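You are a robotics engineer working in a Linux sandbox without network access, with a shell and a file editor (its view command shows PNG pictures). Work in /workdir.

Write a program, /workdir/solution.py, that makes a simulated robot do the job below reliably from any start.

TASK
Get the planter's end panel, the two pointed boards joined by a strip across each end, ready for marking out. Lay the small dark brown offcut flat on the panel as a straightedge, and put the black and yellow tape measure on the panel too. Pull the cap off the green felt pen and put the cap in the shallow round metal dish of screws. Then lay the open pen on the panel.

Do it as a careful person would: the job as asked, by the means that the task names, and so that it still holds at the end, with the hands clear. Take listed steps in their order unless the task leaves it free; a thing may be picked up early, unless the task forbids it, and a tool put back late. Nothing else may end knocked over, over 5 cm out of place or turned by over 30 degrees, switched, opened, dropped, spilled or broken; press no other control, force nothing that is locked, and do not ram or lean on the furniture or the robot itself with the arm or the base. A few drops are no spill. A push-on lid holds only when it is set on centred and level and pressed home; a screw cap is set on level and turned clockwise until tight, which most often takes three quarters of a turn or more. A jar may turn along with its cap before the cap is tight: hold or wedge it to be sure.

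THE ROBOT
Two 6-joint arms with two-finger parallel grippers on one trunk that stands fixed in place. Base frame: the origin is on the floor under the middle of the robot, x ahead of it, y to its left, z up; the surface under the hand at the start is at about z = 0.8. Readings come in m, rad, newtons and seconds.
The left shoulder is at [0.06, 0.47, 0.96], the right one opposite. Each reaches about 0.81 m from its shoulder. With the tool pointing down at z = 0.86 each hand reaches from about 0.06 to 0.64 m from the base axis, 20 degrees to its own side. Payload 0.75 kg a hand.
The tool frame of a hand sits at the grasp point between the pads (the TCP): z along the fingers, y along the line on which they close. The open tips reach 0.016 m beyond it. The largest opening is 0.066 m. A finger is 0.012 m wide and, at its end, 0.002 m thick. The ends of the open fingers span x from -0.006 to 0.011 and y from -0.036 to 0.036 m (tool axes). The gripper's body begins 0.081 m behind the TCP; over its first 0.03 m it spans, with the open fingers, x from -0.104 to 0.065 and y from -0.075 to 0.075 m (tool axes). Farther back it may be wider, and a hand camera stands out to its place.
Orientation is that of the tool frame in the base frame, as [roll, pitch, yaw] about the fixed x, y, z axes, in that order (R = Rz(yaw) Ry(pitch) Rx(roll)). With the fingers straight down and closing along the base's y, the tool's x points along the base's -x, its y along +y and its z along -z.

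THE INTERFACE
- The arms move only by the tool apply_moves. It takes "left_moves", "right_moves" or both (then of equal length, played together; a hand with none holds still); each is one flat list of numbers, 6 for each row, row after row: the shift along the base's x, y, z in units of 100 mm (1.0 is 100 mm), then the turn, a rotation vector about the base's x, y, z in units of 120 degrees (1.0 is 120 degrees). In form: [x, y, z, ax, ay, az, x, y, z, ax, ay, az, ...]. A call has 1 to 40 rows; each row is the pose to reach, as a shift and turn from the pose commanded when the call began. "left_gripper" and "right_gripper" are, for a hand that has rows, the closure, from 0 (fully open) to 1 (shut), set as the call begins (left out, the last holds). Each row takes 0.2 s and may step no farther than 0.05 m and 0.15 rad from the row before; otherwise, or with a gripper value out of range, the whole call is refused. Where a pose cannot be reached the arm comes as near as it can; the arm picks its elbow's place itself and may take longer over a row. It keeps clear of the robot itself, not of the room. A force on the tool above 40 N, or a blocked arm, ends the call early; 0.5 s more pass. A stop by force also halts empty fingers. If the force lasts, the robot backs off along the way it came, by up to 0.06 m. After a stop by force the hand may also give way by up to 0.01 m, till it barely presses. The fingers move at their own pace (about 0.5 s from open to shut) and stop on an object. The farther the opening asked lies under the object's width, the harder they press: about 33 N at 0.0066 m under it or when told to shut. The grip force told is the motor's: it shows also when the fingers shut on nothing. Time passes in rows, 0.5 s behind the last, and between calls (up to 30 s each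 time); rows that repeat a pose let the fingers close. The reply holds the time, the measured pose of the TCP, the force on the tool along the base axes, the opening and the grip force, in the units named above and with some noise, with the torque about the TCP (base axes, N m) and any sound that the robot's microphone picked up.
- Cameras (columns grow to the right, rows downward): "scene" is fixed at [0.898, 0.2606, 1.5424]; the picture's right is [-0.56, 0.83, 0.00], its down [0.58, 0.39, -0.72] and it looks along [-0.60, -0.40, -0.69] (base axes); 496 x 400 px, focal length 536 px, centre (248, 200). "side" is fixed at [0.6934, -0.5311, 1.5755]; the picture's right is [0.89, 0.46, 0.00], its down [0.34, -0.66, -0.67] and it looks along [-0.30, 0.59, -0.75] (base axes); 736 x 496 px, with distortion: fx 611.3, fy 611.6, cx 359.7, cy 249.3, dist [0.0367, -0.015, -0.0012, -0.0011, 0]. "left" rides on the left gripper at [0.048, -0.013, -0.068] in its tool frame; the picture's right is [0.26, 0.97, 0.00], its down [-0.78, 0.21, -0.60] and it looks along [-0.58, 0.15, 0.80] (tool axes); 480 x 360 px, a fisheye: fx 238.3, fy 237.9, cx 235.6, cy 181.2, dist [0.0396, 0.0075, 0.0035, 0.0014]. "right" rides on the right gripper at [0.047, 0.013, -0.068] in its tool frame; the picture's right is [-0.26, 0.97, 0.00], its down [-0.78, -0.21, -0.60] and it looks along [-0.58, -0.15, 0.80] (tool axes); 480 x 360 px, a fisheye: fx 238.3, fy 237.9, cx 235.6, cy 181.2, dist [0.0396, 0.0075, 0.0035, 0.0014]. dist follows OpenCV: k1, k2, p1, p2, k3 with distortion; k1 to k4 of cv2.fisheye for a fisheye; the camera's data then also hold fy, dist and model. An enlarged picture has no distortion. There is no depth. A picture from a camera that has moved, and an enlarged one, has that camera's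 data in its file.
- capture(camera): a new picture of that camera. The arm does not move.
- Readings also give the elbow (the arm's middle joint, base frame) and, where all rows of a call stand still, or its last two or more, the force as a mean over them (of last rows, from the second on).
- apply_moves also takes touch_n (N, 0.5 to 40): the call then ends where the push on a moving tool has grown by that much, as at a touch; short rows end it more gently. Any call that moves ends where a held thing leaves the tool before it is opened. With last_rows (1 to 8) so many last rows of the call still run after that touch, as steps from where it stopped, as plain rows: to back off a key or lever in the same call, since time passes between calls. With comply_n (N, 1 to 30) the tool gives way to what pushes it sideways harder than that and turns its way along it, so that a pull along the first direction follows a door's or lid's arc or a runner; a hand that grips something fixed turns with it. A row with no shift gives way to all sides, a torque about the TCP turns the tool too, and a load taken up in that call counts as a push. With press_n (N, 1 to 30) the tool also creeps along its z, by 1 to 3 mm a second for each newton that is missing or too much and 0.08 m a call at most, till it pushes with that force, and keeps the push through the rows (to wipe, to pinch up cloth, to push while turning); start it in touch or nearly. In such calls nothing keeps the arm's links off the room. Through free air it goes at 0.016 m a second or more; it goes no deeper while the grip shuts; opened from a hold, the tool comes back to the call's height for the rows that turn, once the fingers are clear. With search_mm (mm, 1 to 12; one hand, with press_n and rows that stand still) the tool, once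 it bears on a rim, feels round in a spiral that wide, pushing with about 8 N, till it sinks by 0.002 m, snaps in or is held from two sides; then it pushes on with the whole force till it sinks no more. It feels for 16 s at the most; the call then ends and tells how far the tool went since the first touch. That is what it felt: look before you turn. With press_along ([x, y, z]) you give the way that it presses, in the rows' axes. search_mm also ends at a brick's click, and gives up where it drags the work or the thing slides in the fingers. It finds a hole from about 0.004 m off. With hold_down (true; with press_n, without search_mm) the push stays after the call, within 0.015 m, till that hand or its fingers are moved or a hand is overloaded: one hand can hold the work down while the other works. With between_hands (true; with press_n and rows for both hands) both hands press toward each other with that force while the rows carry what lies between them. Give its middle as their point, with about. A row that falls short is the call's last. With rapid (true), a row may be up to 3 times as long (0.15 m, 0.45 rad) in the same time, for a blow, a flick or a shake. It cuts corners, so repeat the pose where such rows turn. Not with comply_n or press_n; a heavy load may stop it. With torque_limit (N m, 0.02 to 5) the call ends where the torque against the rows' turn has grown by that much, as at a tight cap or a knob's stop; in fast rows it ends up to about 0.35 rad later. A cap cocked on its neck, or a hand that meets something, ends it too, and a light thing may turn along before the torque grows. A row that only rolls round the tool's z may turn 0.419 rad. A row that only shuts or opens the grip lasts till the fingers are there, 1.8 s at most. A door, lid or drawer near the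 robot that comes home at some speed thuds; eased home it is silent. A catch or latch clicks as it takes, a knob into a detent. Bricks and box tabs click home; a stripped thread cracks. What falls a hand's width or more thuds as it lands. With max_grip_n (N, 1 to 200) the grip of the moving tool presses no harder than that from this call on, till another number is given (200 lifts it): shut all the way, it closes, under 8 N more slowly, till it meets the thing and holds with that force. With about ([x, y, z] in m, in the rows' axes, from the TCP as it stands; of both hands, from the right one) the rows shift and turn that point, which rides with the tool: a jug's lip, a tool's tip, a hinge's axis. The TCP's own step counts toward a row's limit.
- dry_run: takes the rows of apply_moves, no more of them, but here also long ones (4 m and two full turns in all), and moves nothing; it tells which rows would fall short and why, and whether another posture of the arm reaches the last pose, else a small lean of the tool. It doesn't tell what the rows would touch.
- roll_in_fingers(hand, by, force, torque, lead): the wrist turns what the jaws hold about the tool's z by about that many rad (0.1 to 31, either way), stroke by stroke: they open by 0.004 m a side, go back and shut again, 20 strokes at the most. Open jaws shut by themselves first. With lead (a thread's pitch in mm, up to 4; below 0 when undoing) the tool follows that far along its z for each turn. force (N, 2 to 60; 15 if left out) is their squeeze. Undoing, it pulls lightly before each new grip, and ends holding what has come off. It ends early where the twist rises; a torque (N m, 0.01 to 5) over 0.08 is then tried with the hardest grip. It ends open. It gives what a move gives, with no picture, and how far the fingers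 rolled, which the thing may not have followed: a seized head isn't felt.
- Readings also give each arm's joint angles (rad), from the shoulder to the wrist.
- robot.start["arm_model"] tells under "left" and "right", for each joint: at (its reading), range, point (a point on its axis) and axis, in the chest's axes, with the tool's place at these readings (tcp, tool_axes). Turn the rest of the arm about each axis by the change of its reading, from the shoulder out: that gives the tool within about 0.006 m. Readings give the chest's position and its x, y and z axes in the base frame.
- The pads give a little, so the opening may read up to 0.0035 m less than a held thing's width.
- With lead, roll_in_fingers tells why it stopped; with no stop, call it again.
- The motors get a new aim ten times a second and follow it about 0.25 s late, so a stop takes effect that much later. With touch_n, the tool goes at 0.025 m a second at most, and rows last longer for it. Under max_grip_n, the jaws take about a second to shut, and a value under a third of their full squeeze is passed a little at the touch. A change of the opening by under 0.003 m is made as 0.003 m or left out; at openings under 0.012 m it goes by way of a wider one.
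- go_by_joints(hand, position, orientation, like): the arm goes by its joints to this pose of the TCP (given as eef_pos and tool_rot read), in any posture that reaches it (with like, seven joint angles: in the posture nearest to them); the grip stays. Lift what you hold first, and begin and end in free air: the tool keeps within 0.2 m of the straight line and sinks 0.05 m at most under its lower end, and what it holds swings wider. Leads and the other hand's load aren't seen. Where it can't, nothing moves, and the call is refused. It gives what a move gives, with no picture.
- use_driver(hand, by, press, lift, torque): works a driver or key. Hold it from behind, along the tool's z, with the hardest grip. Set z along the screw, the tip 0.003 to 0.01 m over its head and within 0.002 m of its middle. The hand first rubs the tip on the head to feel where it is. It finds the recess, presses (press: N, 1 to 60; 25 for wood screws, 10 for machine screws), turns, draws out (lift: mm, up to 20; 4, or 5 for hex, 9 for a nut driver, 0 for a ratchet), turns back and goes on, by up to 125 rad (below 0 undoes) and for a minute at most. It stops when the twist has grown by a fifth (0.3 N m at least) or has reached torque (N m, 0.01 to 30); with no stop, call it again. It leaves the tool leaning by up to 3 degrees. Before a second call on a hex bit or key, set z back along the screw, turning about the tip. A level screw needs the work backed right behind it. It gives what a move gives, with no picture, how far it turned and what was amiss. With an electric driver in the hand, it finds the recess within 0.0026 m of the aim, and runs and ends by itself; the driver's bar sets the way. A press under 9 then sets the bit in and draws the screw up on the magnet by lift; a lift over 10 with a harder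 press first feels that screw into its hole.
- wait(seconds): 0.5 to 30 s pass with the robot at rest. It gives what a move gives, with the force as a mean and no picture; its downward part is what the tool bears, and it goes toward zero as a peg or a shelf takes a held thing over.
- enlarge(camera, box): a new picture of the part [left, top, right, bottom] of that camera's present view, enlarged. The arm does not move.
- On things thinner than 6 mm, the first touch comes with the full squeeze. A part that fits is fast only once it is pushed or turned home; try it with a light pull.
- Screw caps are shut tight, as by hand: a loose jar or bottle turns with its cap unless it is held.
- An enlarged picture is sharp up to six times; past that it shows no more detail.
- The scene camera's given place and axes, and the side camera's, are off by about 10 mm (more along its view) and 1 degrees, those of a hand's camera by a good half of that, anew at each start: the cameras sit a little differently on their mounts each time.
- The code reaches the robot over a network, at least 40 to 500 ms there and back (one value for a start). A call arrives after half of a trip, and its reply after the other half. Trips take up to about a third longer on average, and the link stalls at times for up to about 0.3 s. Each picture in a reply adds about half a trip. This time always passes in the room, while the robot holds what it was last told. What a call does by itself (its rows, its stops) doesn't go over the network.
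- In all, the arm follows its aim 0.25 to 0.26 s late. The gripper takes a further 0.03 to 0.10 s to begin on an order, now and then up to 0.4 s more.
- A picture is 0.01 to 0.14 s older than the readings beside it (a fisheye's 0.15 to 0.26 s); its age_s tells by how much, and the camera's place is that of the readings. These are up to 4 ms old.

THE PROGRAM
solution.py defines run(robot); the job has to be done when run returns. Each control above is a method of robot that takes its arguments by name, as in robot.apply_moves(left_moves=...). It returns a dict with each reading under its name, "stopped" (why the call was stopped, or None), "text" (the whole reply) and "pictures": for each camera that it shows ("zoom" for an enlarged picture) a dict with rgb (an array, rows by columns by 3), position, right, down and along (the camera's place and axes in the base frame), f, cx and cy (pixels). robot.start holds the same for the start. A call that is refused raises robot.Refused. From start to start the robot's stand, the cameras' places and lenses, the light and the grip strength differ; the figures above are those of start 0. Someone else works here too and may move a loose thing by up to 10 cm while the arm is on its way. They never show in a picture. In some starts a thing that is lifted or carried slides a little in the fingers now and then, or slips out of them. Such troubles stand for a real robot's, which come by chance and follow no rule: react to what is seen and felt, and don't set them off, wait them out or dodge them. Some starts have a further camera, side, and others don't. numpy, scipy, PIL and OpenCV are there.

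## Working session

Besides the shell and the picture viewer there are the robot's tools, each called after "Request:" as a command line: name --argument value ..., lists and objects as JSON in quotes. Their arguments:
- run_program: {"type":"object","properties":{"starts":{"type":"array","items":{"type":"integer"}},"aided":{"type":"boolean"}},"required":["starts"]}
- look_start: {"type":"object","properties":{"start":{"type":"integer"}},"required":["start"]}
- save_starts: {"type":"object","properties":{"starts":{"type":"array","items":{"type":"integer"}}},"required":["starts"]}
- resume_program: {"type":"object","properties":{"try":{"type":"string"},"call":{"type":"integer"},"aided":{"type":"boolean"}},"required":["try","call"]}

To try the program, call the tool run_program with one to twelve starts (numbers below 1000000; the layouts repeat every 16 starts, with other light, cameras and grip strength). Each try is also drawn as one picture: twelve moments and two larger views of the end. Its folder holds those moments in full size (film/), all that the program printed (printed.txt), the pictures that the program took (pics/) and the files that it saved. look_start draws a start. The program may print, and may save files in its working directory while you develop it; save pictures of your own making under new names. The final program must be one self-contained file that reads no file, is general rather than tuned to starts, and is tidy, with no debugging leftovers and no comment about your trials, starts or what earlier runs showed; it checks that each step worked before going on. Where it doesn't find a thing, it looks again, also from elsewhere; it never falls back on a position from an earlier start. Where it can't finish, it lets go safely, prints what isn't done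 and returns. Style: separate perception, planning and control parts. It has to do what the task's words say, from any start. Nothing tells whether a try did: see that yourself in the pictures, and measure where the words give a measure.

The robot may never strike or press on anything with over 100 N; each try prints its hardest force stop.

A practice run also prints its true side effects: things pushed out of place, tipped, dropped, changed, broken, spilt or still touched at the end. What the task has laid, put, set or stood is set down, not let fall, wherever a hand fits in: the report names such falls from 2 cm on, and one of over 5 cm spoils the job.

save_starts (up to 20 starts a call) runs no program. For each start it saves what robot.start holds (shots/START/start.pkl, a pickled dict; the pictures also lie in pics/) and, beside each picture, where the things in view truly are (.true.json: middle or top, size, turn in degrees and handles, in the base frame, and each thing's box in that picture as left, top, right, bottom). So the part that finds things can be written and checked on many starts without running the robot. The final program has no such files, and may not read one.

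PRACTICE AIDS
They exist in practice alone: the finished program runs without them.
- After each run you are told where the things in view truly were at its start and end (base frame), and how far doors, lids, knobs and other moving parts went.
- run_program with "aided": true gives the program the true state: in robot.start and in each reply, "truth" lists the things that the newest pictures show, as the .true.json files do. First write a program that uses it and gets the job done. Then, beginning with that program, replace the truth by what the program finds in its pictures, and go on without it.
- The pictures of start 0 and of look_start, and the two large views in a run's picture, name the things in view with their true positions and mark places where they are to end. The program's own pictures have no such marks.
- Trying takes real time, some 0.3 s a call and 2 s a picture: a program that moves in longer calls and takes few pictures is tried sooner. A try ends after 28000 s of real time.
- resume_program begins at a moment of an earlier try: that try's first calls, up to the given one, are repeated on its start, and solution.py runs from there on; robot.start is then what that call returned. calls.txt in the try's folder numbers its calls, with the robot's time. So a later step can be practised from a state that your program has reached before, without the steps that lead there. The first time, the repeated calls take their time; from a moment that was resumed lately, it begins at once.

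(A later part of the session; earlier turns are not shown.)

```bash
cd /workdir; cat src/40* src/60*
```

```text
# ======================================================================================
# Planning
# ======================================================================================

HOVER = 0.045               # a hand comes to a grasp or a place from this far above
CLEAR = 0.012               # height kept over everything on the way
PULL = 0.045                # how far the cap is drawn off
TAKE_AT = 0.042             # where the second hand holds the pen
LEANS = (0, 10, 18, 25, 30, 35, 40)
MARGINS = ((0.008, 0), (0.004, 2), (0.002, 4))      # room left round obstacles, and the cost of so little
HOMES = {"offcut": (-0.02, 0.054), "tape": (0.052, -0.060), "open pen": (-0.015, -0.008)}   # from the bay's middle


@dataclass(frozen=True, eq=False)
class Move:
    """A hand's pose for taking or leaving a thing, and how far its fingers are open there."""
    hand: str
    pose: np.ndarray
    opening: float
    cost: float = 0.0


def strain(arm, pose):
    """How awkward a pose is for an arm: its stretch, the twist of its wrist, and a wrist that is nearly straight."""
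    x, y, z = carry(pose, arm.wrist) - arm.shoulder
    stretch, bearing = math.hypot(x, y, z) / arm.span, math.atan2(y, x)
    twist = abs(wrapped(heading(-pose[:3, 0]) - bearing))
    if stretch > 0.955 or twist > 2.7 or math.hypot(x, y) < 0.17:
        return np.inf
    slope = math.acos(stretch) - math.atan2(z, math.hypot(x, y))
    out, aside, up = pose[:3, 2] @ turn(UP * bearing)
    bend = 0.6 * abs(aside) - out * math.sin(slope) - up * math.cos(slope)
    if bend < 0.15:
        return np.inf
    return (max(stretch - 0.82, 0) / 0.08) ** 2 + (twist / 1.8) ** 4 + (max(0.4 - bend, 0) / 0.15) ** 2


def reaches(arm, *poses):
    return all(arm.joints_for(shifted(pose, UP * rise)) is not None for pose in poses for rise in (0, HOVER))


def cheapest(options):
    """What goes with the finite costs among (cost, ...) tuples, the cheapest first."""
    return sorted((option for option in options if option[0] < np.inf), key=lambda option: option[0])


def gripping(thing, spot, facing, lean):
    """The tool's pose that closes across a thing at a spot along it, facing along it or against it."""
    axes = pointing(np.degrees(heading(thing.pose[:3, 0] * facing)), lean)
    lowest = (hand_parts(0)[0] @ axes[2]).min()
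    return frame(carry(thing.pose, [spot, 0, 0]) - UP * (thing.shape.bite + lowest), axes)


def held_in(tool, thing):
    """The thing in the tool's axes once the fingers have squared and centred it."""
    pose = inverse(tool) @ thing.pose
    spot = carry(pose, [thing.shape.spot, 0, 0]) * [1, 0, 1]
    along = unit(pose[:3, 0] * [1, 0, 1])
    across = np.array([0, -np.sign(along[0]), 0])
    return Thing(thing.shape, frame(spot - along * thing.shape.spot, np.c_[along, across, np.cross(along, across)]))


def panel_places(panel, name, shape):
    """Places (cost, pose) that lie wholly on the boards between the strips, square with the panel."""
    away = 1 if panel.pose[0, 0] > 0 else -1
    home = BAY.mean(axis=0) + away * np.array(HOMES[name])
    places = []
    for quarter in range(4):
        outline = carry(level(0, 0, 0, quarter * np.pi / 2), shape.points)[:, :2]
        low, high = BAY[0] - outline.min(axis=0) + 0.01, BAY[1] - outline.max(axis=0) - 0.01
        for x, y in itertools.product(*[np.linspace(a, b, int((b - a) / 0.012) + 2) for a, b in zip(low, high)]):
            cost = (np.hypot(x - home[0], y - home[1]) / 0.025) ** 2 + 3 * (quarter % 2)
            places.append((cost, panel.pose @ level(x, y, BOARD + shape.rest, quarter * np.pi / 2)))
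    return places


def dish_places(dish, screws):
    """Places (cost, pose) for the cap in the dish, the farther from the screws the better."""
    places = []
    for angle, radius, facing in itertools.product(np.radians(np.arange(0, 360, 10)), (0.0245, 0.012, 0), (1, -1)):
        pose = level(*dish.middle, angle) @ level(radius, 0, SCREWS_TOP + CAP.rest, facing * np.pi / 2)
        near = np.abs(carry(inverse(pose), dish.middle + screws)[:, :2]) - [0.0185, 0]
        crowd = np.exp(-(np.linalg.norm(np.maximum(near, 0), axis=1) / 0.008) ** 2).sum()
        places.append((100 * crowd / max(len(screws), 1), pose))
    return places


def spare_places(ground, shape, near):
    """Places (cost, pose) on the part of the top that has borne things, best close to `near` and pointing ahead."""
    border, places = ConvexHull(np.concatenate(ground)).equations, []
    steps = np.arange(-0.24, 0.25, 0.03)
    for dx, dy, yaw in itertools.product(steps, 2 * steps, np.radians(np.arange(-180, 180, 30))):
        pose = level(near[0] + dx, near[1] + dy, TOP + shape.rest, yaw)
        if (carry(pose, shape.points)[:, :2] @ border[:, :2].T + border[:, 2]).max() < 0:
            places.append(((np.hypot(dx, dy) / 0.05) ** 2 + 3 * yaw ** 2, pose))
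    return places


def plan_place(arm, held, places, solids):
    """The best way for this hand to leave what it holds at one of the places, or None."""
    tools = [(cost, pose, pose @ inverse(held.pose)) for cost, pose in places]
    options = cheapest((cost + strain(arm, tool), pose, tool) for cost, pose, tool in tools)
    opening, moves = min(held.shape.width + (0.005 if held.shape is CAP else 0.009), WIDEST), []
    for margin, risk in MARGINS:
        terrain = Terrain(solids, margin)
        for cost, pose, tool in options:
            if terrain.gap(carry(pose, held.shape.underside)) < -0.002:
                continue
            rise = max(-terrain.gap(carry(tool, hand_points(opening))), 0)
            if rise < held.shape.bite and reaches(arm, tool):
                moves.append(Move(arm.hand, shifted(tool, UP * rise), opening, cost + risk))
                break
    return min(moves, key=lambda move: move.cost, default=None)


def plan_grasp(arms, thing, solids, sequel, leans=LEANS, facings=(1, -1)):
    """The best way to take a thing, or None. sequel(arm, held) plans the move that follows."""
    tools = [(arm, lean, gripping(thing, thing.shape.spot, facing, lean))
             for arm in arms for facing in facings for lean in leans]
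    options = cheapest((strain(arm, tool) + (lean / 30) ** 2, arm, tool) for arm, lean, tool in tools)
    sequels = [sequel(arm, held_in(tool, thing)) for _, arm, tool in options]
    options = cheapest((cost + move.cost, arm, tool) for (cost, arm, tool), move in zip(options, sequels) if move)
    moves = []
    for (margin, risk), spare in zip(MARGINS, (0.022, 0.014, 0.008)):
        terrain, opening = Terrain(solids, margin), min(thing.shape.width + spare, WIDEST)
        for cost, arm, tool in options:
            rise = max(-terrain.gap(carry(tool, hand_points(opening))), 0)
            if rise < thing.shape.bite - 0.002 and reaches(arm, tool):
                moves.append(Move(arm.hand, shifted(tool, UP * rise), opening, cost + risk))
                break
    return min(moves, key=lambda move: move.cost, default=None)


def taking(pen):
    """The second hand's pose on the barrel of a pen that is held out."""
    return gripping(Thing(BARREL, pen.pose), TAKE_AT, -1, 35)


def plan_handover(giver, taker, held, near, solids):
    """The pose in which one hand holds the pen out to the other, low and close to `near`, or None."""
    options, steps = [], np.arange(-0.21, 0.22, 0.03)
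    towards = heading(taker.shoulder - giver.shoulder)
    for dx, dy, swing, roll in itertools.product(steps, steps, (-0.6, -0.3, 0, 0.3, 0.6), (0, -0.4, 0.4)):
        pen = level(near[0] + dx, near[1] + dy, TOP + 0.042, towards + swing) @ frame(rotation=turn([roll, 0, 0]))
        give = pen @ inverse(held.pose)
        cost = strain(giver, give) + (np.hypot(dx, dy) / 0.05) ** 2 + abs(roll)
        if cost < np.inf:
            take = taking(Thing(PEN, pen))
            options.append((cost + strain(taker, take), pen, give, take))
    terrain, shut, wide = Terrain(solids, 0.01), hand_points(CAP.width), hand_points(0.04)
    for _, pen, give, take in cheapest(options):
        drawn = shifted(give, -PULL * pen[:3, 0])
        points = [carry(give, shut), carry(take, wide), carry(drawn, shut), carry(pen, PEN.underside)]
        if terrain.gap(np.concatenate(points)) > CLEAR and KDTree(points[0]).query(points[1])[0].min() > 0.03 \
                and reaches(giver, give, drawn) and reaches(taker, take):
            return give
    return None


def plan_viewpoint(arm, point, swing, solids):
    """A pose from which the hand's camera sees a point well, or None."""
    terrain = Terrain(solids, 0.02)
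    for lean, distance in itertools.product((0, 10, 20, 30, 40), (0.21, 0.28)):
        axes = pointing(np.degrees(heading(point - arm.shoulder)) + swing, lean)
        pose = frame(point - axes @ (distance * unit(np.array([-0.42, 0, 1])) + arm.camera[:3, 3]), axes)
        if strain(arm, pose) < 3 and terrain.gap(carry(pose, hand_points(WIDEST))) > CLEAR and reaches(arm, pose):
            return pose
    return None


def straight_way(arm, joints, target, step):
    """Poses on the straight line to target, turned as an even change of the joints would turn the tool."""
    start, goal = arm.true_pose(joints), arm.joints_for(target)
    if goal is None:
        raise Failure(f"the {arm.hand} hand cannot reach its goal")
    shift = (target - start)[:3, 3]
    swing = max(angle_between(start, target), np.abs(goal - joints).max())
    count = int(1.3 * max(np.linalg.norm(shift) / step, swing / 0.11)) + 1
    times = np.arange(1, count + 1) / count
    times -= 0.3 * np.sin(2 * np.pi * times) / (2 * np.pi)
    return [arm.within_reach(frame(start[:3, 3] + t * shift, arm.true_pose(joints + t * (goal - joints))[:3, :3]))
            for t in times]


def travelling_height(way, points, solids):
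    """The least height of the TCP at which these points of the tool clear everything along the way."""
    terrain = Terrain(solids, 0.012)
    return max(pose[2, 3] + CLEAR - terrain.gap(carry(pose, points)) for pose in way)


# ======================================================================================
# Control: moving and looking
# ======================================================================================

class Body:
    """The robot, driven in true poses through the calibration."""

    def __init__(self, robot):
        self.robot, self.state = robot, robot.start
        self.rig = Rig(robot.start)
        self.arms = self.rig.arms
        self.lead = {hand: np.zeros(6) for hand in HANDS}
        self.held = {}          # hand -> (name, thing in the tool's axes)

    def joints(self, hand):
        arm = self.arms[hand]
        rough = np.array(self.state[hand + "_joint angles"])[arm.JOINTS]
        fine = arm.solve(arm.read_pose(self.state), rough)
        return rough if fine is None else fine

    def pose(self, hand):
        return self.arms[hand].true_pose(self.joints(hand))

    def width(self, hand):
        return self.state[hand + "_width"]

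    def rest(self, seconds=0.5):
        self.state = self.robot.wait(seconds=seconds)

    def view(self, camera, picture):
        view = self.rig.view(camera, picture, self.joints(camera) if camera in HANDS else None)
        view.robot = {hand: robot_parts(self.arms[hand], self.joints(hand), self.width(hand)) for hand in HANDS}
        view.loads = [solid for hand, (_, held) in self.held.items() for solid in held.moved(self.pose(hand)).solids]
        return view

    def look(self, camera):
        if camera in HANDS:
            self.rest(0.7)
        return self.view(camera, self.robot.capture(camera=camera)["pictures"][camera])

    def zooms(self, point, radius):
        """Enlarged pictures of the ball round point from those fixed cameras that have it in view."""
        views = []
        for camera in self.rig.fixed:
            whole = self.rig.view(camera, self.robot.start["pictures"][camera])
            middle, size = whole.project(point), np.array(whole.rgb.shape[1::-1])
            if whole.shows(middle):
                half = max(radius / whole.grain(point), size[1] / 12)
                box = np.r_[np.maximum(middle - half, 0), np.minimum(middle + half, size)].astype(int).tolist()
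                views.append(self.view(camera, self.robot.enlarge(camera=camera, box=box)["pictures"]["zoom"]))
        return views

    def play(self, hand, path, **options):
        """Runs through joint readings, each joint aimed ahead by what friction and weight take from it."""
        arm, lead, last = self.arms[hand], self.lead[hand], self.joints(hand)
        origin, rows = arm.chain(last + lead + arm.friction(last)[1])[0], [np.zeros(6)]
        for joints in path:
            slack, sag = arm.friction(joints)
            lead, last = np.clip(lead + 12 * (joints - last), -slack, slack), joints
            aim = arm.chain(joints + lead + sag)[0]
            row = np.r_[(aim - origin)[:3, 3], turn_of(aim[:3, :3] @ origin[:3, :3].T)]
            count = int(max(np.linalg.norm((row - rows[-1]).reshape(2, 3), axis=1) / [0.048, 0.145])) + 1
            rows += list(np.linspace(rows[-1], row, count + 1)[1:])
        rows = np.array(rows[1:] + rows[-1:]) / np.repeat([0.1, np.radians(120)], 3)
        try:
            self.state = self.robot.apply_moves(**{hand + "_moves": rows.ravel().tolist()}, **options)
        except self.robot.Refused as refusal:
            raise Failure(f"a move of the {hand} hand was refused: {refusal}") from refusal
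        if self.state["stopped"]:
            self.lead[hand] = np.zeros(6)
            raise Failure(f"the {hand} hand was stopped: {self.state['stopped']}")
        self.lead[hand] = np.clip(lead + last - self.joints(hand), -slack, slack)

    def follow(self, hand, poses):
        path = [self.joints(hand)]
        for pose in poses:
            path.append(self.arms[hand].joints_for(pose, path[-1]))
            if path[-1] is None:
                raise Failure(f"the {hand} hand has no way to its goal")
        self.play(hand, path[1:])

    def move(self, hand, target, step=0.03, within=0.003):
        """Takes the hand straight to target and corrects it until it is within that distance."""
        way = straight_way(self.arms[hand], self.joints(hand), target, step)
        for first in range(0, len(way), 18):
            self.follow(hand, way[first:first + 18])
        for _ in range(4):
            pose = self.pose(hand)
            miss = np.linalg.norm((target - pose)[:3, 3])
            if miss > 0.04:
                raise Failure(f"the {hand} hand fell short of its goal")
            if miss < within and angle_between(pose, target) < 8 * within:
                break
            self.follow(hand, way[-1:])

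    def raise_by(self, hand, rise, step=0.012):
        self.move(hand, self.arms[hand].within_reach(shifted(self.pose(hand), UP * rise)), step, 0.005)

    def lower(self, hand, target, beyond=0.0):
        """Lets the hand down from over target, step by step, until it meets something or is `beyond` past it."""
        floor = target[2, 3] - beyond
        if self.pose(hand)[2, 3] > target[2, 3] + 0.024:
            self.move(hand, shifted(target, UP * 0.02), 0.01, 0.004)
        free, stalls = [], 0
        for _ in range(20):
            height = self.pose(hand)[2, 3]
            if height < floor + 0.0008:
                break
            step = min(0.004 if height > target[2, 3] + 0.006 else 0.0025, height - floor)
            self.follow(hand, [shifted(target, UP * (height - step - target[2, 3]))])
            push = self.state[hand + "_ft_force"][2]
            if height - self.pose(hand)[2, 3] > 0.5 * step:
                free, stalls = free + [push], 0
            else:
                stalls += 1
            if stalls and push > np.median(free[-4:] or [8.0]) + 4 or stalls == 4 or push > 22:
                break
        return self.pose(hand)[2, 3] - target[2, 3]

    def grip(self, hand, opening):
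        self.play(hand, [self.joints(hand)], **{hand + "_gripper": float(np.clip(1 - opening / WIDEST, 0, 1))})
        return self.width(hand)
```

```bash
cd /workdir; cat src/70*; cat dev/rec.py
```

```text
# ======================================================================================
# Control: the job
# ======================================================================================

PARK = (0.30, 0.50, 1.05)
WAIT = (0.42, 0.36)
SURVEY = [(0.44, 0.32, 1.02, 0, 0), (0.48, 0.22, 0.96, 70, 0), (0.38, 0.18, 0.96, 0, 28),
          (0.42, 0.10, 0.97, -90, 25), (0.45, 0.10, 0.98, -20, 0), (0.36, 0.26, 0.95, -80, -8)]
FREE_HEIGHT = TOP + 0.1     # an empty hand travels at least this high
MOVED = 0.007               # a thing that is seen farther off than this is searched for anew
MOST_STEPS, MOST_FAILURES = 45, 10
GOALS = {"offcut": "the offcut lying flat on the panel", "tape": "the tape measure on the panel",
         "cap": "the pen's cap in the dish", "open pen": "the open pen lying on the panel"}


def mirrored(hand, x, y, z, yaw=0.0, lean=0.0):
    """A pose given for the left hand, for either hand."""
    return frame((x, SIDE[hand] * y, z), pointing(SIDE[hand] * yaw, lean))


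def other_than(hand):
    return HANDS[1 - HANDS.index(hand)]


class Job:
    def __init__(self, robot):
        self.body, self.scene = Body(robot), Scene()
        self.things, self.held = self.scene.things, self.body.held
        self.calibrated = False
        self.unsure = set()                 # things that must be searched for before they are used
        self.laid = set()                   # things that a hand has set down in their place

    # ---- moving ----

    def free_hands(self):
        return [hand for hand in HANDS if hand not in self.held]

    def holder(self, name):
        return next((hand for hand, (held, _) in self.held.items() if held == name), None)

    def holds(self, hand, width):
        return -0.0045 < self.body.width(hand) - width < 0.004

    def check_holds(self):
        for hand, (name, thing) in self.held.items():
            if not self.holds(hand, thing.shape.width):
                raise Failure(f"the {name} has left the {hand} hand")

    def travel(self, hand, goal, within=0.003):
        """Up as far as needed, across, and down to the goal."""
        body, start = self.body, self.body.pose(hand)
        distance, angle = np.linalg.norm((goal - start)[:3, 3]), angle_between(goal, start)
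        if distance < within and angle < 8 * within:
            return
        points, step, height = hand_points(round(body.width(hand), 3)), 0.035, FREE_HEIGHT * (distance > 0.08)
        if hand in self.held:
            load = self.held[hand][1]
            points, step, height = np.r_[points, carry(load.pose, load.shape.underside)], 0.02, 0.0
        if np.linalg.norm((goal - start)[:2, 3]) > 0.01 or angle > 0.15:
            way = [start] + straight_way(body.arms[hand], body.joints(hand), goal, 0.015)
            height = max(height, travelling_height(way, points, self.scene.solids()))
            if start[2, 3] < height - 0.004:
                body.raise_by(hand, height - start[2, 3])
            if goal[2, 3] < height - 0.004:
                body.move(hand, body.arms[hand].within_reach(shifted(goal, UP * (height - goal[2, 3]))), step, 0.006)
                step = 0.012
        body.move(hand, goal, step, within)
        self.check_holds()

    def park(self, hand):
        pose = self.body.pose(hand)
        if hand in self.held:
            self.travel(hand, frame((WAIT[0], SIDE[hand] * WAIT[1], pose[2, 3]), pose[:3, :3]), 0.03)
        else:
            self.travel(hand, mirrored(hand, *PARK), 0.03)

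    def bring(self, hand, goal, within=0.003):
        """Takes a hand to a goal after getting the other one out of its way."""
        other = other_than(hand)
        if other not in self.held or np.linalg.norm((self.body.pose(other) - goal)[:2, 3]) < 0.19:
            self.park(other)
        self.travel(hand, goal, within)

    # ---- looking ----

    def survey(self):
        """Pictures of the whole top from the fixed cameras and the free hands."""
        body = self.body
        for hand in HANDS:
            self.park(hand)
        for camera in body.rig.fixed:
            yield body.look(camera)
        for hand in self.free_hands():
            body.grip(hand, WIDEST)
            for pose in (mirrored(hand, *pose) for pose in SURVEY):
                if body.arms[hand].joints_for(pose) is not None:
                    self.travel(hand, pose, 0.02)
                    yield body.look(hand)
            self.park(hand)

    def get_bearings(self):
        """Calibrates arms and cameras on the top, and finds everything on it."""
        rig, views = self.body.rig, []
        for view in self.survey():
            rig.add(view, 0.07 if sum(other.camera == view.camera for other in views) < 3 else 0.03)
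            views.append(view)
        if rig.polish() > 0.002:
            raise Failure("the cameras could not be brought to agree")
        rig.balance()
        self.calibrated = True
        for name in (*BASES, "offcut", "tape", "pen"):
            self.unsure.add(name)
            if self.locate(name, views) and name != "pen":
                self.scene.ground.append(np.concatenate(self.things[name].solids)[:, :2])
        self.scene.clutter = find_clutter(views, self.scene)

    def look_at(self, point):
        """Pictures of a place from two sides by the hand best suited, and from the fixed cameras."""
        arms, solids, views = self.body.arms, self.scene.solids(), []
        for hand in sorted(HANDS, key=lambda hand: (hand in self.held, np.linalg.norm(arms[hand].shoulder - point))):
            poses = [plan_viewpoint(arms[hand], point, swing, solids) for swing in (-35, 35, 0)]
            for pose in [pose for pose in poses if pose is not None][:2]:
                self.bring(hand, pose, 0.01)
                if hand not in self.held and self.body.width(hand) < WIDEST - 0.005:
                    self.body.grip(hand, WIDEST)
                views.append(self.body.look(hand))
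            if views:
                break
        return views + self.body.zooms(point, 0.2)

    def forget(self, *names):
        for name in names:
            self.things.pop(name, None)
            self.unsure.discard(name)

    def locate(self, name, views, near=None, sure=SURE):
        """Finds a thing in pictures and notes its place, and whether the pen has its cap on."""
        thing = find(name, views, self.scene, near)
        if thing is None and name in ("cap", "open pen") and not self.held:
            whole = find("pen", views, self.scene, near)
            if whole is not None and whole.shape is PEN and whole.clarity > 2 * SURE:
                self.forget("cap", "open pen")
                name, thing = "pen", whole
        if thing is None or thing.clarity < sure:
            return False
        if name == "pen" and thing.shape is BARREL:
            self.forget("pen")
            self.unsure.add("cap")
            name = "open pen"
        if name == "dish":
            self.scene.screws = find_screws(views, thing)
        self.things[name] = thing
        self.unsure.discard(name)
        return True

    def search(self, name, views=()):
        """Finds a thing anew: in the pictures at hand, by a look round its last place, or all over the top."""
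        self.unsure.add(name)
        if name in self.things:
            point = np.r_[self.things[name].middle[:2], TOP]
            if len(views) > 1 and self.locate(name, views, point, 0.55):
                return views
            views = self.look_at(point)
            if self.locate(name, views, point):
                return views
        views = list(self.survey())
        if not self.locate(name, views):
            raise Failure(f"the {name} cannot be found")
        self.scene.clutter = find_clutter(views, self.scene)
        return views

    def notice(self, views, closely=None):
        """Checks all known things against new pictures, refitting the one named; tells whether any had moved."""
        moved = False
        for name, known in list(self.things.items()):
            if name in self.unsure or name not in self.things:
                continue
            thing = confirm(known, views, name == closely)
            if thing is None or distance_between(known, thing) > MOVED:
                self.search(name, views)
                moved |= name not in self.things or distance_between(known, self.things[name]) > MOVED / 2
            elif name == closely:
                self.things[name] = thing
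        return moved

    def check_load(self, hand, views):
        """Looks how a thing sits in the hand; tells whether it has slid."""
        name, held = self.held[hand]
        seen = confirm_held(held, self.body.pose(hand), views)
        if seen is None or distance_between(held, held_in(np.eye(4), seen)) < 0.005:
            return False
        self.held[hand] = (name, held_in(np.eye(4), seen))
        return True

    # ---- handling ----

    def approach(self, plan, anchor, rise):
        """Brings a hand over the move that plan() gives, planning anew until the pictures from there show no change.
        Returns the move as it follows from the last sight of the thing that it is anchored to."""
        for attempt in range(6):
            move = plan()
            hand, before, above = move.hand, self.things[anchor], shifted(move.pose, UP * rise)
            self.bring(hand, above)
            views = [self.body.look(hand)] + self.body.zooms(move.pose[:3, 3], 0.2)
            slid = hand in self.held and attempt < 3 and self.check_load(hand, views)
            if not self.notice(views, anchor) and not slid:
                self.bring(hand, above, 0.005)
                return replace(move, pose=self.things[anchor].pose @ inverse(before.pose) @ move.pose)
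            if anchor not in self.things:
                break
        raise Failure(f"the {anchor} is not where it was thought to be")

    def middle_ground(self):
        """A place within easy reach of both hands, between the panel and the dish."""
        return (self.things["dish"].middle + self.things["panel"].middle) / 2

    def plan_leaving(self, arm, name, held, aside=False):
        if aside:
            places = spare_places(self.scene.ground, held.shape, self.middle_ground())
        elif name == "cap":
            places = dish_places(self.things["dish"], self.scene.screws)
        else:
            places = panel_places(self.things["panel"], name, held.shape)
        return plan_place(arm, held, places, self.scene.solids("pen" if name == "cap" and "pen" in self.things else name))

    def pick(self, name, sequel, **choices):
        """Takes a thing in a way that allows the move that sequel(arm, held) plans."""
        def plan():
            arms = [body.arms[hand] for hand in self.free_hands()]
            grasp = plan_grasp(arms, self.things[name], self.scene.solids(name), sequel, **choices)
            if grasp is None:
                raise Awkward(f"no hand can take the {name} as it lies")
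            return grasp

        body = self.body
        grasp = self.approach(plan, name, HOVER)
        hand, shape = grasp.hand, self.things[name].shape
        body.grip(hand, grasp.opening)
        self.unsure.add(name)
        self.laid.discard(name)
        if body.lower(hand, grasp.pose, 0.003 if shape.colour == "green" else 0) > 0.55 * (shape.bite + shape.rest):
            raise Failure(f"the {hand} hand did not get round the {name}")
        body.grip(hand, 0)
        if not self.holds(hand, shape.width):
            raise Failure(f"the {hand} hand missed the {name}")
        self.held[hand] = (name, held_in(body.pose(hand), self.things[name]))
        self.forget(name)
        body.raise_by(hand, 0.022, 0.008)
        self.check_holds()

    def let_go(self, hand):
        """Notes that what a hand held is now somewhere under it."""
        name, held = self.held.pop(hand)
        self.things[name] = held.moved(self.body.pose(hand))
        self.unsure.add(name)

    def release(self, hand, opening):
        self.let_go(hand)
        self.body.grip(hand, opening)
        self.body.raise_by(hand, 0.02, 0.006)
        self.body.raise_by(hand, 0.035)

    def place(self, name, aside=False):
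        """Sets a held thing down in its place, or aside on the top."""
        def plan():
            move = self.plan_leaving(self.body.arms[hand], name, self.held[hand][1], aside)
            if move is None:
                raise Awkward(f"the {hand} hand has nowhere to put the {name}")
            return move

        hand, in_dish = self.holder(name), name == "cap" and not aside
        move = self.approach(plan, "dish" if in_dish else "panel", 0.028)
        self.body.lower(hand, move.pose, 0 if in_dish else 0.006)
        self.check_holds()
        self.laid.add(name)
        self.release(hand, move.opening)

    def transfer(self, name, aside=False):
        if self.holder(name) is None:
            self.pick(name, lambda arm, held: self.plan_leaving(arm, name, held, aside))
        self.place(name, aside)

    def plan_meeting(self, giver, held):
        taker, near = self.body.arms[other_than(giver.hand)], self.middle_ground() - [0.09, 0, 0]
        return plan_handover(giver, taker, held, near, self.scene.solids("pen"))

    def take_pen(self):
        """Takes the pen by its cap, with a hand that can hold it out to the other and then reach the dish."""
        def sequel(arm, held):
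            move = self.plan_leaving(arm, "cap", Thing(CAP, held.pose @ level(CAP_AT, 0, 0)))
            return move if move is not None and self.plan_meeting(arm, held) is not None else None

        self.pick("pen", sequel, leans=(25, 32), facings=(1,))

    def hold_out(self, giver, taker):
        """Holds the pen out with the second hand open before it; returns the pen as it is seen there."""
        body = self.body
        for _ in range(3):
            held = self.held[giver][1]
            give = self.plan_meeting(body.arms[giver], held)
            if give is None or abs(carry(held.pose, [PEN.spot, 0, 0])[0]) > 0.02:
                raise Awkward("the hands cannot meet at the pen")
            self.bring(giver, give)
            pen = held.moved(body.pose(giver))
            views = body.zooms(pen.middle, 0.2)
            if self.notice(views):
                continue
            self.bring(giver, give)
            body.grip(taker, 0.04)
            for offset in ((0, 0.045, -0.07), (0, 0, -0.045)):
                self.travel(taker, taking(pen) @ frame(offset))
                views.append(body.look(taker))
            seen = confirm_held(held, body.pose(giver), views)
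            if seen is None:
                raise Awkward("the pen is not seen in the hand")
            self.held[giver] = ("pen", held_in(np.eye(4), seen))
            if distance_between(held, seen) < 0.01:
                return seen.moved(body.pose(giver))
        raise Failure("the pen does not keep still in the hand")

    def uncap(self):
        """One hand holds the pen by its cap, the other takes the barrel, and the first draws the cap off."""
        body = self.body
        if self.holder("pen") is None:
            self.take_pen()
        giver = self.holder("pen")
        taker = other_than(giver)
        pen = self.hold_out(giver, taker)
        body.move(taker, taking(pen), 0.008, 0.0015)
        body.grip(taker, 0)
        if not self.holds(taker, BARREL.width):
            raise Failure("the second hand missed the pen")
        before = {hand: body.pose(hand) for hand in HANDS}
        with suppress(Failure):
            body.move(giver, shifted(before[giver], -PULL * pen.pose[:3, 0]), 0.004, 0.006)
        body.rest()
        drawn = sum(way * (body.pose(hand) - before[hand])[:3, 3] for hand, way in ((giver, -1), (taker, 1)))
        keepers = [hand for hand in HANDS if self.holds(hand, PEN.width)]
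        if len(keepers) == 2 and drawn @ pen.pose[:3, 0] > PULL / 2:
            self.held[giver] = ("cap", held_in(before[giver], Thing(CAP, pen.pose @ level(CAP_AT, 0, 0))))
            self.held[taker] = ("open pen", held_in(before[taker], Thing(BARREL, pen.pose @ level(BARREL_AT, 0, 0))))
            return
        if keepers == [taker]:
            self.held[taker] = (self.held.pop(giver)[0], held_in(before[taker], pen))
        raise (Awkward if len(keepers) == 1 else Failure)("the cap did not come off into the hand")

    # ---- the whole ----

    def undone(self):
        return [name for name in GOALS if name not in self.laid or name in self.unsure or name not in self.things
                or not self.scene.in_place(name)]

    def recover(self):
        """Notes what the hands have lost and takes the empty ones up and clear."""
        body = self.body
        body.rest(1.0)
        for hand, (_, held) in list(self.held.items()):
            if not self.holds(hand, held.shape.width):
                self.let_go(hand)
        for hand in self.free_hands():
            if body.pose(hand)[2, 3] < FREE_HEIGHT - 0.01:
                if body.width(hand) > 0.003:
                    body.grip(hand, body.width(hand) + 0.008)
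                body.raise_by(hand, FREE_HEIGHT - body.pose(hand)[2, 3])

    def make_way(self, name):
        """Changes how things lie when there is no plan for one of them."""
        self.recover()
        if self.holder(name) is None and name in GOALS and name not in self.unsure and self.scene.in_place(name):
            self.laid.add(name)
        elif self.held:
            self.place(name if self.holder(name) else next(iter(self.held.values()))[0], aside=True)
        elif name not in self.unsure:
            self.transfer(name, aside=True)

    def review(self):
        """A last look at everything, which leaves the hands clear; tells whether all is still in place."""
        self.notice(self.look_at(self.things["dish"].middle))
        for _ in range(3):
            for hand in HANDS:
                self.park(hand)
            if not self.notice([view for base in BASES for view in self.body.zooms(self.things[base].middle, 0.22)]):
                break
        for hand in HANDS:
            self.park(hand)
        return not self.undone()

    def advance(self):
        """Does the next step; tells whether all is done."""
        if not self.calibrated:
            self.get_bearings()
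        in_hand = [name for name in ("offcut", "tape", "pen", "cap") if self.holder(name)]
        name = next(iter(in_hand + self.undone()), None)
        if name == "cap" and "pen" in {*self.things, *self.unsure}:
            name = "pen"
        lost = [other for other in SHAPES if other in self.unsure and (other in self.things or other in (*BASES, name))]
        if lost:
            self.notice(self.search(lost[0]))
            return False
        if name is None:
            return self.review()
        try:
            self.uncap() if name == "pen" else self.transfer(name)
        except Awkward as awkward:
            print(f"{awkward}; making way")
            self.make_way(name)
        return False

    def give_up(self):
        """Sets down whatever is held, takes the hands away and tells what is not done."""
        with suppress(Failure):
            self.recover()
        for hand, (name, held) in list(self.held.items()):
            with suppress(Failure):
                self.place(name, aside=True)
            if hand in self.held:
                with suppress(Failure):
                    pose = self.body.pose(hand)
                    drop = Terrain(self.scene.solids()).gap(np.concatenate(held.moved(pose).solids))
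                    self.body.lower(hand, shifted(pose, -UP * drop), 0.01)
                with suppress(Failure):
                    self.release(hand, held.shape.width + 0.01)
        for hand in HANDS:
            with suppress(Failure):
                self.park(hand)
        print("Not done: " + ("; ".join(GOALS[name] for name in self.undone()) or "the last check"))

    def work(self):
        failures, troubled = 0, False
        for _ in range(MOST_STEPS):
            try:
                if troubled:
                    self.recover()
                troubled = False
                if self.advance():
                    print("Done: the panel is ready for marking out")
                    return
            except Failure as failure:
                print(f"{failure}; trying again")
                failures, troubled = failures + 1, True
                if failures == MOST_FAILURES:
                    break
        self.give_up()


def run(robot):
    Job(robot).work()


# ---- dev: recorder
import pickle as _pickle, sys as _sys, traceback as _tb, time as _time
_CALLS=[]; _VIEWS=[]; _ASKS=[]; TAPE_STANDING,TAPE_LYING,TAPE_LYING2=TAPES; _HOOK=[]
class _Rec:
    def __init__(s,r): s._r=r; s.start=r.start; s.Refused=r.Refused
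    def __getattr__(s,n):
        def f(**k):
            out=getattr(s._r,n)(**k); _CALLS.append((n,k,out))
            for h in _HOOK: out=h(s._r,n,k,out)
            odd=[l for l in out['text'].split('\n') if not l.startswith(('time_s','left','right','chest')) and l.strip()]
            if n in('apply_moves','wait') and (out.get('stopped') or odd): print('  !call',len(_CALLS),out.get('stopped'),' | '.join(odd)[:300])
            if len(_CALLS)>1200: raise RuntimeError('too many calls')
            return out
        return f
_view=Body.view
def _bview(s,camera,picture):
    v=_view(s,camera,picture); v.truth=_CALLS[-1][2].get('truth',[]); v.call=len(_CALLS); _VIEWS.append(v); return v
Body.view=_bview
def _tdump(t): return None if t is None else ([k for k,v in globals().items() if v is t.shape][0],t.pose,t.clarity)
def _tstr(t): return 'None' if t is None else f'{_tdump(t)[0]} {(t.middle*1000).round(1)} yaw {np.degrees(heading(t.pose[:3,0])):.1f} pitch {np.degrees(np.arcsin(t.pose[2,0])):.0f} c={t.clarity:.2f}'
_SUP=[]; _support=support
def support(t,v): _SUP.append(_support(t,v)); return _SUP[-1]
def _wrap_ask(fn):
    g=globals()[fn]
    def f(*a):
        t0=_time.process_time(); _SUP.clear(); out=g(*a); views=[x for x in a if isinstance(x,list)][0]; sc=[x for x in a if isinstance(x,Scene)]
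        _ASKS.append(dict(fn=fn,args=[_tdump(x) if isinstance(x,Thing) else x for x in a if not isinstance(x,(list,Scene))],views=[v.call for v in views],things={k:_tdump(t) for k,t in sc[0].things.items()} if sc else {},clutter=sc[0].clutter if sc else [],out=_tdump(out) if isinstance(out,Thing) else out))
        if fn=='confirm' and out is a[0]: return out
        extra=(f'd={1000*distance_between(a[0],out):.1f} ' if fn.startswith('confirm') and out is not None else '')+('s=%.2f/%.1f'%max(_SUP) if _SUP else '')
        print(f'  [{len(_CALLS)}] #{len(_ASKS)-1} {fn}',a[0] if isinstance(a[0],str) else _tdump(a[0])[0] if isinstance(a[0],Thing) else '',len(views),'->',_tstr(out) if isinstance(out,Thing) or out is None else len(out),extra,f'{_time.process_time()-t0:.1f}s')
        return out
    globals()[fn]=f
for _fn in ('find','confirm','confirm_held','find_screws','find_clutter'): _wrap_ask(_fn)
def _wrap_m(cls,fn):
    g=getattr(cls,fn)
    def f(s,hand,*a,**k):
        n=len(_CALLS); out=g(s,hand,*a,**k); b=s if cls is Body else s.body; P=b.pose(hand)
        miss=f'miss {((P-a[0])[:3,3]*1000).round(1)} {np.degrees(angle_between(P,a[0])):.1f}deg' if a and isinstance(a[0],np.ndarray) else ''
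        print(f'[{len(_CALLS)}] {fn} {hand} {(P[:3,3]*1000).round(0)} yaw {np.degrees(heading(-P[:3,0])):.0f} lean {np.degrees(np.arccos(-P[2,2])):.0f} {miss} n={len(_CALLS)-n} F={b.state[hand+"_ft_force"]} w={b.width(hand)} t={b.state["time_s"]}')
        return out
    setattr(cls,fn,f)
for _c,_fn in ((Body,'lower'),(Body,'grip'),(Body,'move')): _wrap_m(_c,_fn)
_polish=Rig.polish
def _pol(s):
    m=_polish(s); print(f'polish {m*1000:.2f} mm ties {len(s.ties)}',{c:sum(c in(a.camera,b.camera) for a,b in s.ties) for c in s.white}); return m
Rig.polish=_pol
_run=run
def run(robot):
    out=_sys.stdout; log=open('log.txt','w',buffering=1)
    class Tee:
        def write(s,x):
            log.write(x)
            if 'trying again' in x or 'making way' in x or 'one: ' in x or x.startswith('FAULT'): out.write(f'[{len(_CALLS)}] '+x[:120]+'\n')
        def flush(s): pass
    _sys.stdout=Tee(); np.set_printoptions(suppress=True,linewidth=200)
    try: _run(_Rec(robot))
    except Exception: log.write(_tb.format_exc()); out.write(_tb.format_exc()[-600:])
    finally:
        _sys.stdout=out; print(len(_CALLS),'calls')
        _pickle.dump(dict(start={k:v for k,v in robot.start.items() if k!='pictures'},calls=[(n,k,{a:b for a,b in r.items() if a!='pictures'}) for n,k,r in _CALLS],views={v.call:{k:x for k,x in v.__dict__.items() if not isinstance(x,np.ndarray) or x.ndim<2 or k in('rgb','pose','told')} for v in _VIEWS},asks=_ASKS),open('rec.pkl','wb'))
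```

```bash
cd /workdir; grep -n -E "find|confirm|trying|making|!call|one:" runs/010_start2/log.txt | cut -c1-170 | head -120
```

```text
20:  [46] #0 find panel 14 -> PANEL [519.2 -18.8 800. ] yaw -0.1 pitch -0 c=0.64 s=0.64/5.0 3.3s
21:  [46] #1 find dish 14 -> DISH [480.9 301.2 800. ] yaw 0.0 pitch -0 c=0.50 s=0.50/5.6 1.0s
22:  [46] #2 find_screws  14 -> 907  0.0s
23:  [46] #3 find offcut 14 -> OFFCUT [500.8 151.1 810.5] yaw 89.8 pitch -0 c=0.68 s=0.70/4.8 2.4s
24:  [46] #4 find tape 14 -> TAPE_STANDING [ 441.2 -198.9  827. ] yaw -0.0 pitch -0 c=0.72 s=0.72/5.6 6.0s
25:  [46] #5 find pen 14 -> PEN [314.3 193.6 805.2] yaw -0.8 pitch -0 c=0.86 s=0.88/4.4 3.2s
26:  [46] #6 find_clutter  14 -> 15  0.4s
29:  [53] #7 confirm PANEL 3 -> PANEL [520.  -19.3 800. ] yaw -0.0 pitch -0 c=0.64 d=1.1 s=0.63/1.9 0.2s
30:  [53] #8 confirm DISH 3 -> DISH [482.8 301.  800. ] yaw 0.0 pitch -0 c=0.50 d=1.9 s=0.60/0.9 0.0s
31:  [53] #9 confirm OFFCUT 3 -> OFFCUT [501.2 151.1 810.5] yaw 89.8 pitch 0 c=0.68 d=0.4 s=0.87/2.4 0.1s
32:  [53] #11 confirm PEN 3 -> PEN [315.5 192.9 805.2] yaw -0.8 pitch -0 c=0.86 d=1.4 s=0.94/1.0 0.0s
40:  [69] #12 confirm_held OFFCUT 3 -> OFFCUT [ 5.7 -0.  13.4] yaw -0.2 pitch -24 c=0.00 d=5.9 s=0.60/1.6 0.5s
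41:  [69] #13 confirm PANEL 3 -> PANEL [520.  -19.4 800. ] yaw 0.1 pitch -0 c=0.64 d=1.4 s=0.62/1.6 0.2s
42:  [69] #14 confirm DISH 3 -> DISH [481.9 300.1 800. ] yaw 0.0 pitch -0 c=0.50 d=1.4 s=0.56/1.8 0.0s
43:  [69] #15 confirm TAPE_STANDING 3 -> TAPE_STANDING [ 441.9 -199.   827. ] yaw -0.8 pitch -0 c=0.72 d=1.1 s=0.56/1.7 0.0s
44:  [69] #16 confirm PEN 3 -> PEN [314.8 193.6 805.2] yaw -0.8 pitch -0 c=0.86 d=0.4 s=0.90/1.0 0.0s
46:  [74] #17 confirm_held OFFCUT 3 -> OFFCUT [ 5.3  0.1 13.4] yaw -0.2 pitch -24 c=0.00 d=0.6 s=0.63/1.6 0.5s
47:  [74] #18 confirm PANEL 3 -> PANEL [520.  -19.3 800. ] yaw 0.1 pitch -0 c=0.64 d=0.2 s=0.62/1.6 0.2s
48:  [74] #19 confirm DISH 3 -> DISH [481.9 300.1 800. ] yaw 0.0 pitch -0 c=0.50 d=1.4 s=0.57/1.8 0.0s
49:  [74] #20 confirm TAPE_STANDING 3 -> TAPE_STANDING [ 441.9 -199.   827. ] yaw -0.8 pitch -0 c=0.72 d=1.0 s=0.58/1.7 0.0s
50:  [74] #21 confirm PEN 3 -> PEN [314.9 193.7 805.2] yaw -0.8 pitch -0 c=0.86 d=0.7 s=0.90/1.0 0.0s
59:  [95] #22 find offcut 4 -> OFFCUT [451.5  35.  829.5] yaw 0.4 pitch -0 c=0.79 s=0.85/3.8 0.9s
60:  [95] #23 confirm PANEL 4 -> PANEL [519.9 -19.2 800. ] yaw -0.1 pitch -0 c=0.64 d=1.0 s=0.63/3.1 0.1s
61:  [95] #24 confirm DISH 4 -> DISH [482.  299.8 800. ] yaw 0.0 pitch -0 c=0.50 d=1.7 s=0.56/2.3 0.1s
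62:  [95] #25 confirm TAPE_STANDING 4 -> TAPE_STANDING [ 441.7 -198.9  827. ] yaw -0.8 pitch -0 c=0.72 d=0.9 s=0.53/2.0 0.0s
63:  [95] #26 confirm PEN 4 -> PEN [315.  193.6 805.2] yaw -0.8 pitch -0 c=0.86 d=0.7 s=0.90/1.3 0.0s
64:  [95] #27 confirm OFFCUT 4 -> OFFCUT [451.5  35.  829.5] yaw 0.4 pitch -0 c=0.79 d=0.0 s=0.79/3.8 0.0s
68:  [103] #28 confirm PANEL 3 -> PANEL [520.2 -19.5 800. ] yaw 0.1 pitch -0 c=0.64 d=0.3 s=0.68/1.6 0.2s
69:  [103] #30 confirm TAPE_STANDING 3 -> TAPE_STANDING [ 440.4 -198.8  827. ] yaw -1.0 pitch -0 c=0.72 d=1.3 s=0.62/2.7 0.0s
70:  [103] #32 confirm OFFCUT 3 -> None s=0.32/2.0 0.0s
71:  [103] #33 find offcut 3 -> OFFCUT [452.5  34.5 829.5] yaw 0.3 pitch 0 c=0.31 s=0.32/2.0 0.7s
76:  [113] #34 find offcut 4 -> OFFCUT [451.6  34.8 829.5] yaw 0.3 pitch 0 c=0.78 s=0.83/3.8 1.0s
87:  [132] #35 confirm_held TAPE_STANDING 3 -> TAPE_STANDING [4.2 0.2 6.2] yaw -179.4 pitch 29 c=0.00 d=1.5 s=0.80/1.6 0.3s
88:  [132] #36 confirm PANEL 3 -> PANEL [519.7 -19.2 800. ] yaw -0.0 pitch -0 c=0.64 d=0.7 s=0.63/1.7 0.2s
89:  [132] #38 confirm PEN 3 -> PEN [314.9 193.8 805.2] yaw -0.8 pitch -0 c=0.86 d=0.6 s=0.91/1.0 0.0s
90:  [132] #39 confirm OFFCUT 3 -> None s=0.25/1.2 0.0s
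91:  [132] #40 find offcut 3 -> None s=0.34/1.2 0.6s
95:  [142] #41 find offcut 4 -> OFFCUT [451.5  34.8 829.5] yaw 0.3 pitch -0 c=0.79 s=0.85/3.8 1.0s
106:  [164] #42 find tape 4 -> TAPE_STANDING [529.1 -82.5 846. ] yaw 0.8 pitch 0 c=0.74 s=0.75/2.8 1.4s
107:  [164] #43 confirm PANEL 4 -> PANEL [519.5 -19.1 800. ] yaw -0.1 pitch -0 c=0.64 d=0.7 s=0.52/2.4 0.1s
108:  [164] #45 confirm PEN 4 -> PEN [314.6 193.8 805.2] yaw -1.0 pitch -0 c=0.86 d=0.6 s=0.92/0.7 0.0s
109:  [164] #46 confirm OFFCUT 4 -> None s=0.22/1.7 0.0s
110:  [164] #47 find offcut 4 -> None s=0.30/1.7 0.5s
114:  [173] #48 find offcut 4 -> OFFCUT [451.6  34.5 829.5] yaw 0.3 pitch -0 c=0.82 s=0.85/3.8 0.9s
115:  [173] #49 confirm TAPE_STANDING 4 -> TAPE_STANDING [529.1 -82.5 846. ] yaw 0.8 pitch 0 c=0.74 d=0.0 s=0.74/2.8 0.0s
118:  [180] #50 confirm PANEL 3 -> PANEL [520.  -19.4 800. ] yaw -0.3 pitch -0 c=0.64 d=1.2 s=0.57/0.6 0.1s
119:  [180] #51 confirm DISH 3 -> DISH [481.3 299.9 800. ] yaw 0.0 pitch -0 c=0.50 d=1.3 s=0.53/1.4 0.0s
120:  [180] #52 confirm PEN 3 -> PEN [314.3 193.2 805.2] yaw -0.7 pitch -0 c=0.86 d=0.4 s=0.89/3.0 0.1s
121:  [180] #53 confirm OFFCUT 3 -> None s=0.01/1.4 0.0s
122:  [180] #54 find offcut 3 -> OFFCUT [429.4 -21.5 826. ] yaw -0.2 pitch -1 c=0.42 s=0.49/1.2 0.6s
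126:  [190] #55 find offcut 4 -> OFFCUT [433.4 -22.5 829.5] yaw -0.2 pitch -0 c=0.70 s=0.72/3.4 1.0s
129:  [197] #57 confirm PANEL 3 -> PANEL [520.1 -19.3 800. ] yaw -0.3 pitch -0 c=0.64 d=1.2 s=0.58/0.6 0.1s
130:  [197] #58 confirm DISH 3 -> DISH [481.4 299.9 800. ] yaw 0.0 pitch -0 c=0.50 d=1.4 s=0.53/1.4 0.0s
131:  [197] #59 confirm PEN 3 -> PEN [314.3 193.2 805.2] yaw -0.7 pitch -0 c=0.86 d=0.1 s=0.89/3.0 0.1s
132:  [197] #60 confirm OFFCUT 3 -> None s=0.40/1.2 0.0s
133:  [197] #61 find offcut 3 -> OFFCUT [434.7 -22.3 829.5] yaw -0.1 pitch 0 c=0.40 s=0.44/1.3 0.6s
138:  [208] #62 find offcut 4 -> OFFCUT [432.5 -22.  829.5] yaw -0.7 pitch -0 c=0.51 s=0.55/3.0 0.8s
150:  [229] #64 confirm PANEL 2 -> PANEL [520.2 -19.5 800. ] yaw -0.3 pitch -0 c=0.64 d=1.6 s=0.61/1.5 0.1s
151:  [229] #65 confirm DISH 2 -> DISH [482.6 300.9 800. ] yaw 0.0 pitch -0 c=0.50 d=1.7 s=0.58/0.9 0.0s
152:  [229] #66 confirm OFFCUT 2 -> None s=0.25/2.0 0.0s
153:  [229] #67 find offcut 2 -> None s=0.25/2.0 0.5s
156:  [238] #68 find offcut 4 -> OFFCUT [432.4 -22.  829.5] yaw -0.6 pitch -0 c=0.55 s=0.58/3.0 0.8s
157:  [238] #69 confirm TAPE_STANDING 2 -> TAPE_STANDING [529.3 -83.  846. ] yaw 1.2 pitch -0 c=0.74 d=0.9 s=0.63/1.6 0.0s
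162:  [249] #70 confirm_held PEN 4 -> PEN [-42.4   0.6  37.4] yaw 180.0 pitch 31 c=0.00 d=4.5 s=0.91/2.6 0.5s
165:  !call 253 None heard: pop
169:  [261] #71 confirm_held CAP 3 -> CAP [1.7 0.6 8.7] yaw 179.9 pitch 31 c=0.00 d=2.8 s=0.97/0.5 0.2s
170:  [261] #73 confirm DISH 3 -> DISH [481.3 301.1 800. ] yaw -0.0 pitch -0 c=0.50 d=0.4 s=0.56/2.2 0.1s
179:  [281] #76 find cap 4 -> CAP [482.  326.9 809.2] yaw 0.3 pitch -0 c=0.87 s=0.88/4.0 0.3s
180:  [281] #77 confirm PANEL 4 -> PANEL [520.4 -19.2 800. ] yaw -0.2 pitch -0 c=0.64 d=1.1 s=0.49/0.6 0.1s
181:  [281] #78 confirm DISH 4 -> DISH [481.6 301.4 800. ] yaw -0.0 pitch -0 c=0.50 d=0.4 s=0.44/3.6 0.1s
182:  [281] #81 confirm CAP 4 -> CAP [482.  326.9 809.2] yaw 0.2 pitch -0 c=0.87 d=0.0 s=0.87/4.0 0.0s
186:  [289] #82 confirm_held BARREL 3 -> BARREL [-23.2   0.   27.8] yaw 0.4 pitch -36 c=0.00 d=3.1 s=0.95/1.2 0.3s
187:  [289] #83 confirm PANEL 3 -> PANEL [519.8 -19.1 800. ] yaw -0.3 pitch -0 c=0.64 d=1.0 s=0.56/1.8 0.2s
188:  [289] #84 confirm DISH 3 -> DISH [481.8 300.  800. ] yaw 0.0 pitch -0 c=0.50 d=1.3 s=0.50/1.7 0.0s
189:  [289] #85 confirm OFFCUT 3 -> OFFCUT [434.3 -22.6 829.5] yaw -0.1 pitch -0 c=0.55 d=2.4 s=0.68/2.6 0.0s
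190:  [289] #86 confirm TAPE_STANDING 3 -> TAPE_STANDING [529.1 -83.  846. ] yaw 1.4 pitch -0 c=0.74 d=0.9 s=0.65/2.0 0.0s
191:  [289] #87 confirm CAP 3 -> CAP [481.4 327.5 809.2] yaw 1.6 pitch -0 c=0.87 d=1.3 s=0.86/1.3 0.0s
201:  [314] #88 find open pen 4 -> BARREL [454.4  31.8 823.3] yaw 179.2 pitch 0 c=0.94 s=0.95/3.8 0.5s
202:  [314] #89 confirm PANEL 4 -> PANEL [519.9 -19.1 800. ] yaw -0.3 pitch -0 c=0.64 d=0.2 s=0.57/3.1 0.1s
203:  [314] #90 confirm DISH 4 -> DISH [481.7 299.9 800. ] yaw 0.0 pitch -0 c=0.50 d=1.3 s=0.49/2.3 0.0s
204:  [314] #91 confirm OFFCUT 4 -> OFFCUT [433.3 -22.4 829.5] yaw -0.2 pitch -0 c=0.55 d=1.3 s=0.69/3.4 0.1s
205:  [314] #92 confirm TAPE_STANDING 4 -> TAPE_STANDING [529.3 -82.9 846. ] yaw 1.6 pitch -0 c=0.74 d=0.9 s=0.71/3.2 0.0s
206:  [314] #93 confirm CAP 4 -> CAP [481.7 327.5 809.2] yaw 0.4 pitch -0 c=0.87 d=0.7 s=0.87/2.4 0.0s
207:  [314] #94 confirm BARREL 4 -> BARREL [454.4  31.7 823.3] yaw 179.2 pitch 0 c=0.94 d=0.0 s=0.94/3.8 0.0s
210:  [322] #95 confirm PANEL 4 -> PANEL [520.5 -19.3 800. ] yaw -0.1 pitch -0 c=0.64 d=1.1 s=0.53/1.0 0.2s
211:  [322] #96 confirm DISH 4 -> DISH [481.3 301.2 800. ] yaw -0.0 pitch -0 c=0.50 d=0.1 s=0.43/3.9 0.1s
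212:  [322] #97 confirm OFFCUT 4 -> None s=0.05/0.6 0.0s
213:  [322] #98 find offcut 4 -> None s=0.04/1.0 0.6s
218:  [333] #99 find offcut 4 -> OFFCUT [432.5 -22.2 829.5] yaw -0.6 pitch -0 c=0.58 s=0.62/3.1 0.8s
219:  [333] #101 confirm CAP 4 -> CAP [481.8 326.9 809.2] yaw 0.5 pitch -0 c=0.87 d=0.2 s=0.88/4.0 0.0s
220:  [333] #102 confirm BARREL 4 -> BARREL [454.9  31.6 823.3] yaw 179.2 pitch 0 c=0.94 d=0.5 s=0.95/2.0 0.0s
222:  [338] #103 confirm PANEL 4 -> PANEL [520.1 -19.5 800. ] yaw -0.3 pitch -0 c=0.64 d=0.6 s=0.58/2.9 0.2s
223:  [338] #104 confirm DISH 4 -> DISH [482.2 299.9 800. ] yaw -0.0 pitch -0 c=0.50 d=1.5 s=0.44/3.4 0.1s
224:  [338] #105 confirm OFFCUT 4 -> None s=0.30/3.2 0.1s
225:  [338] #106 find offcut 4 -> OFFCUT [433.9 -22.7 829.5] yaw 0.0 pitch -0 c=0.30 s=0.31/3.2 0.7s
228:  [346] #107 find offcut 4 -> OFFCUT [432.5 -22.2 829.5] yaw -0.6 pitch -0 c=0.54 s=0.60/3.0 0.8s
229:  [346] #108 confirm TAPE_STANDING 4 -> TAPE_STANDING [529.2 -83.  846. ] yaw 1.1 pitch 0 c=0.74 d=0.7 s=0.64/2.0 0.0s
230:  [346] #109 confirm CAP 4 -> CAP [481.2 326.8 809.2] yaw -1.0 pitch -0 c=0.87 d=1.0 s=0.92/3.5 0.0s
231:  [346] #110 confirm BARREL 4 -> BARREL [454.7  31.6 823.3] yaw 179.2 pitch 0 c=0.94 d=0.3 s=0.95/4.0 0.0s
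233:Done: the panel is ready for marking out
```

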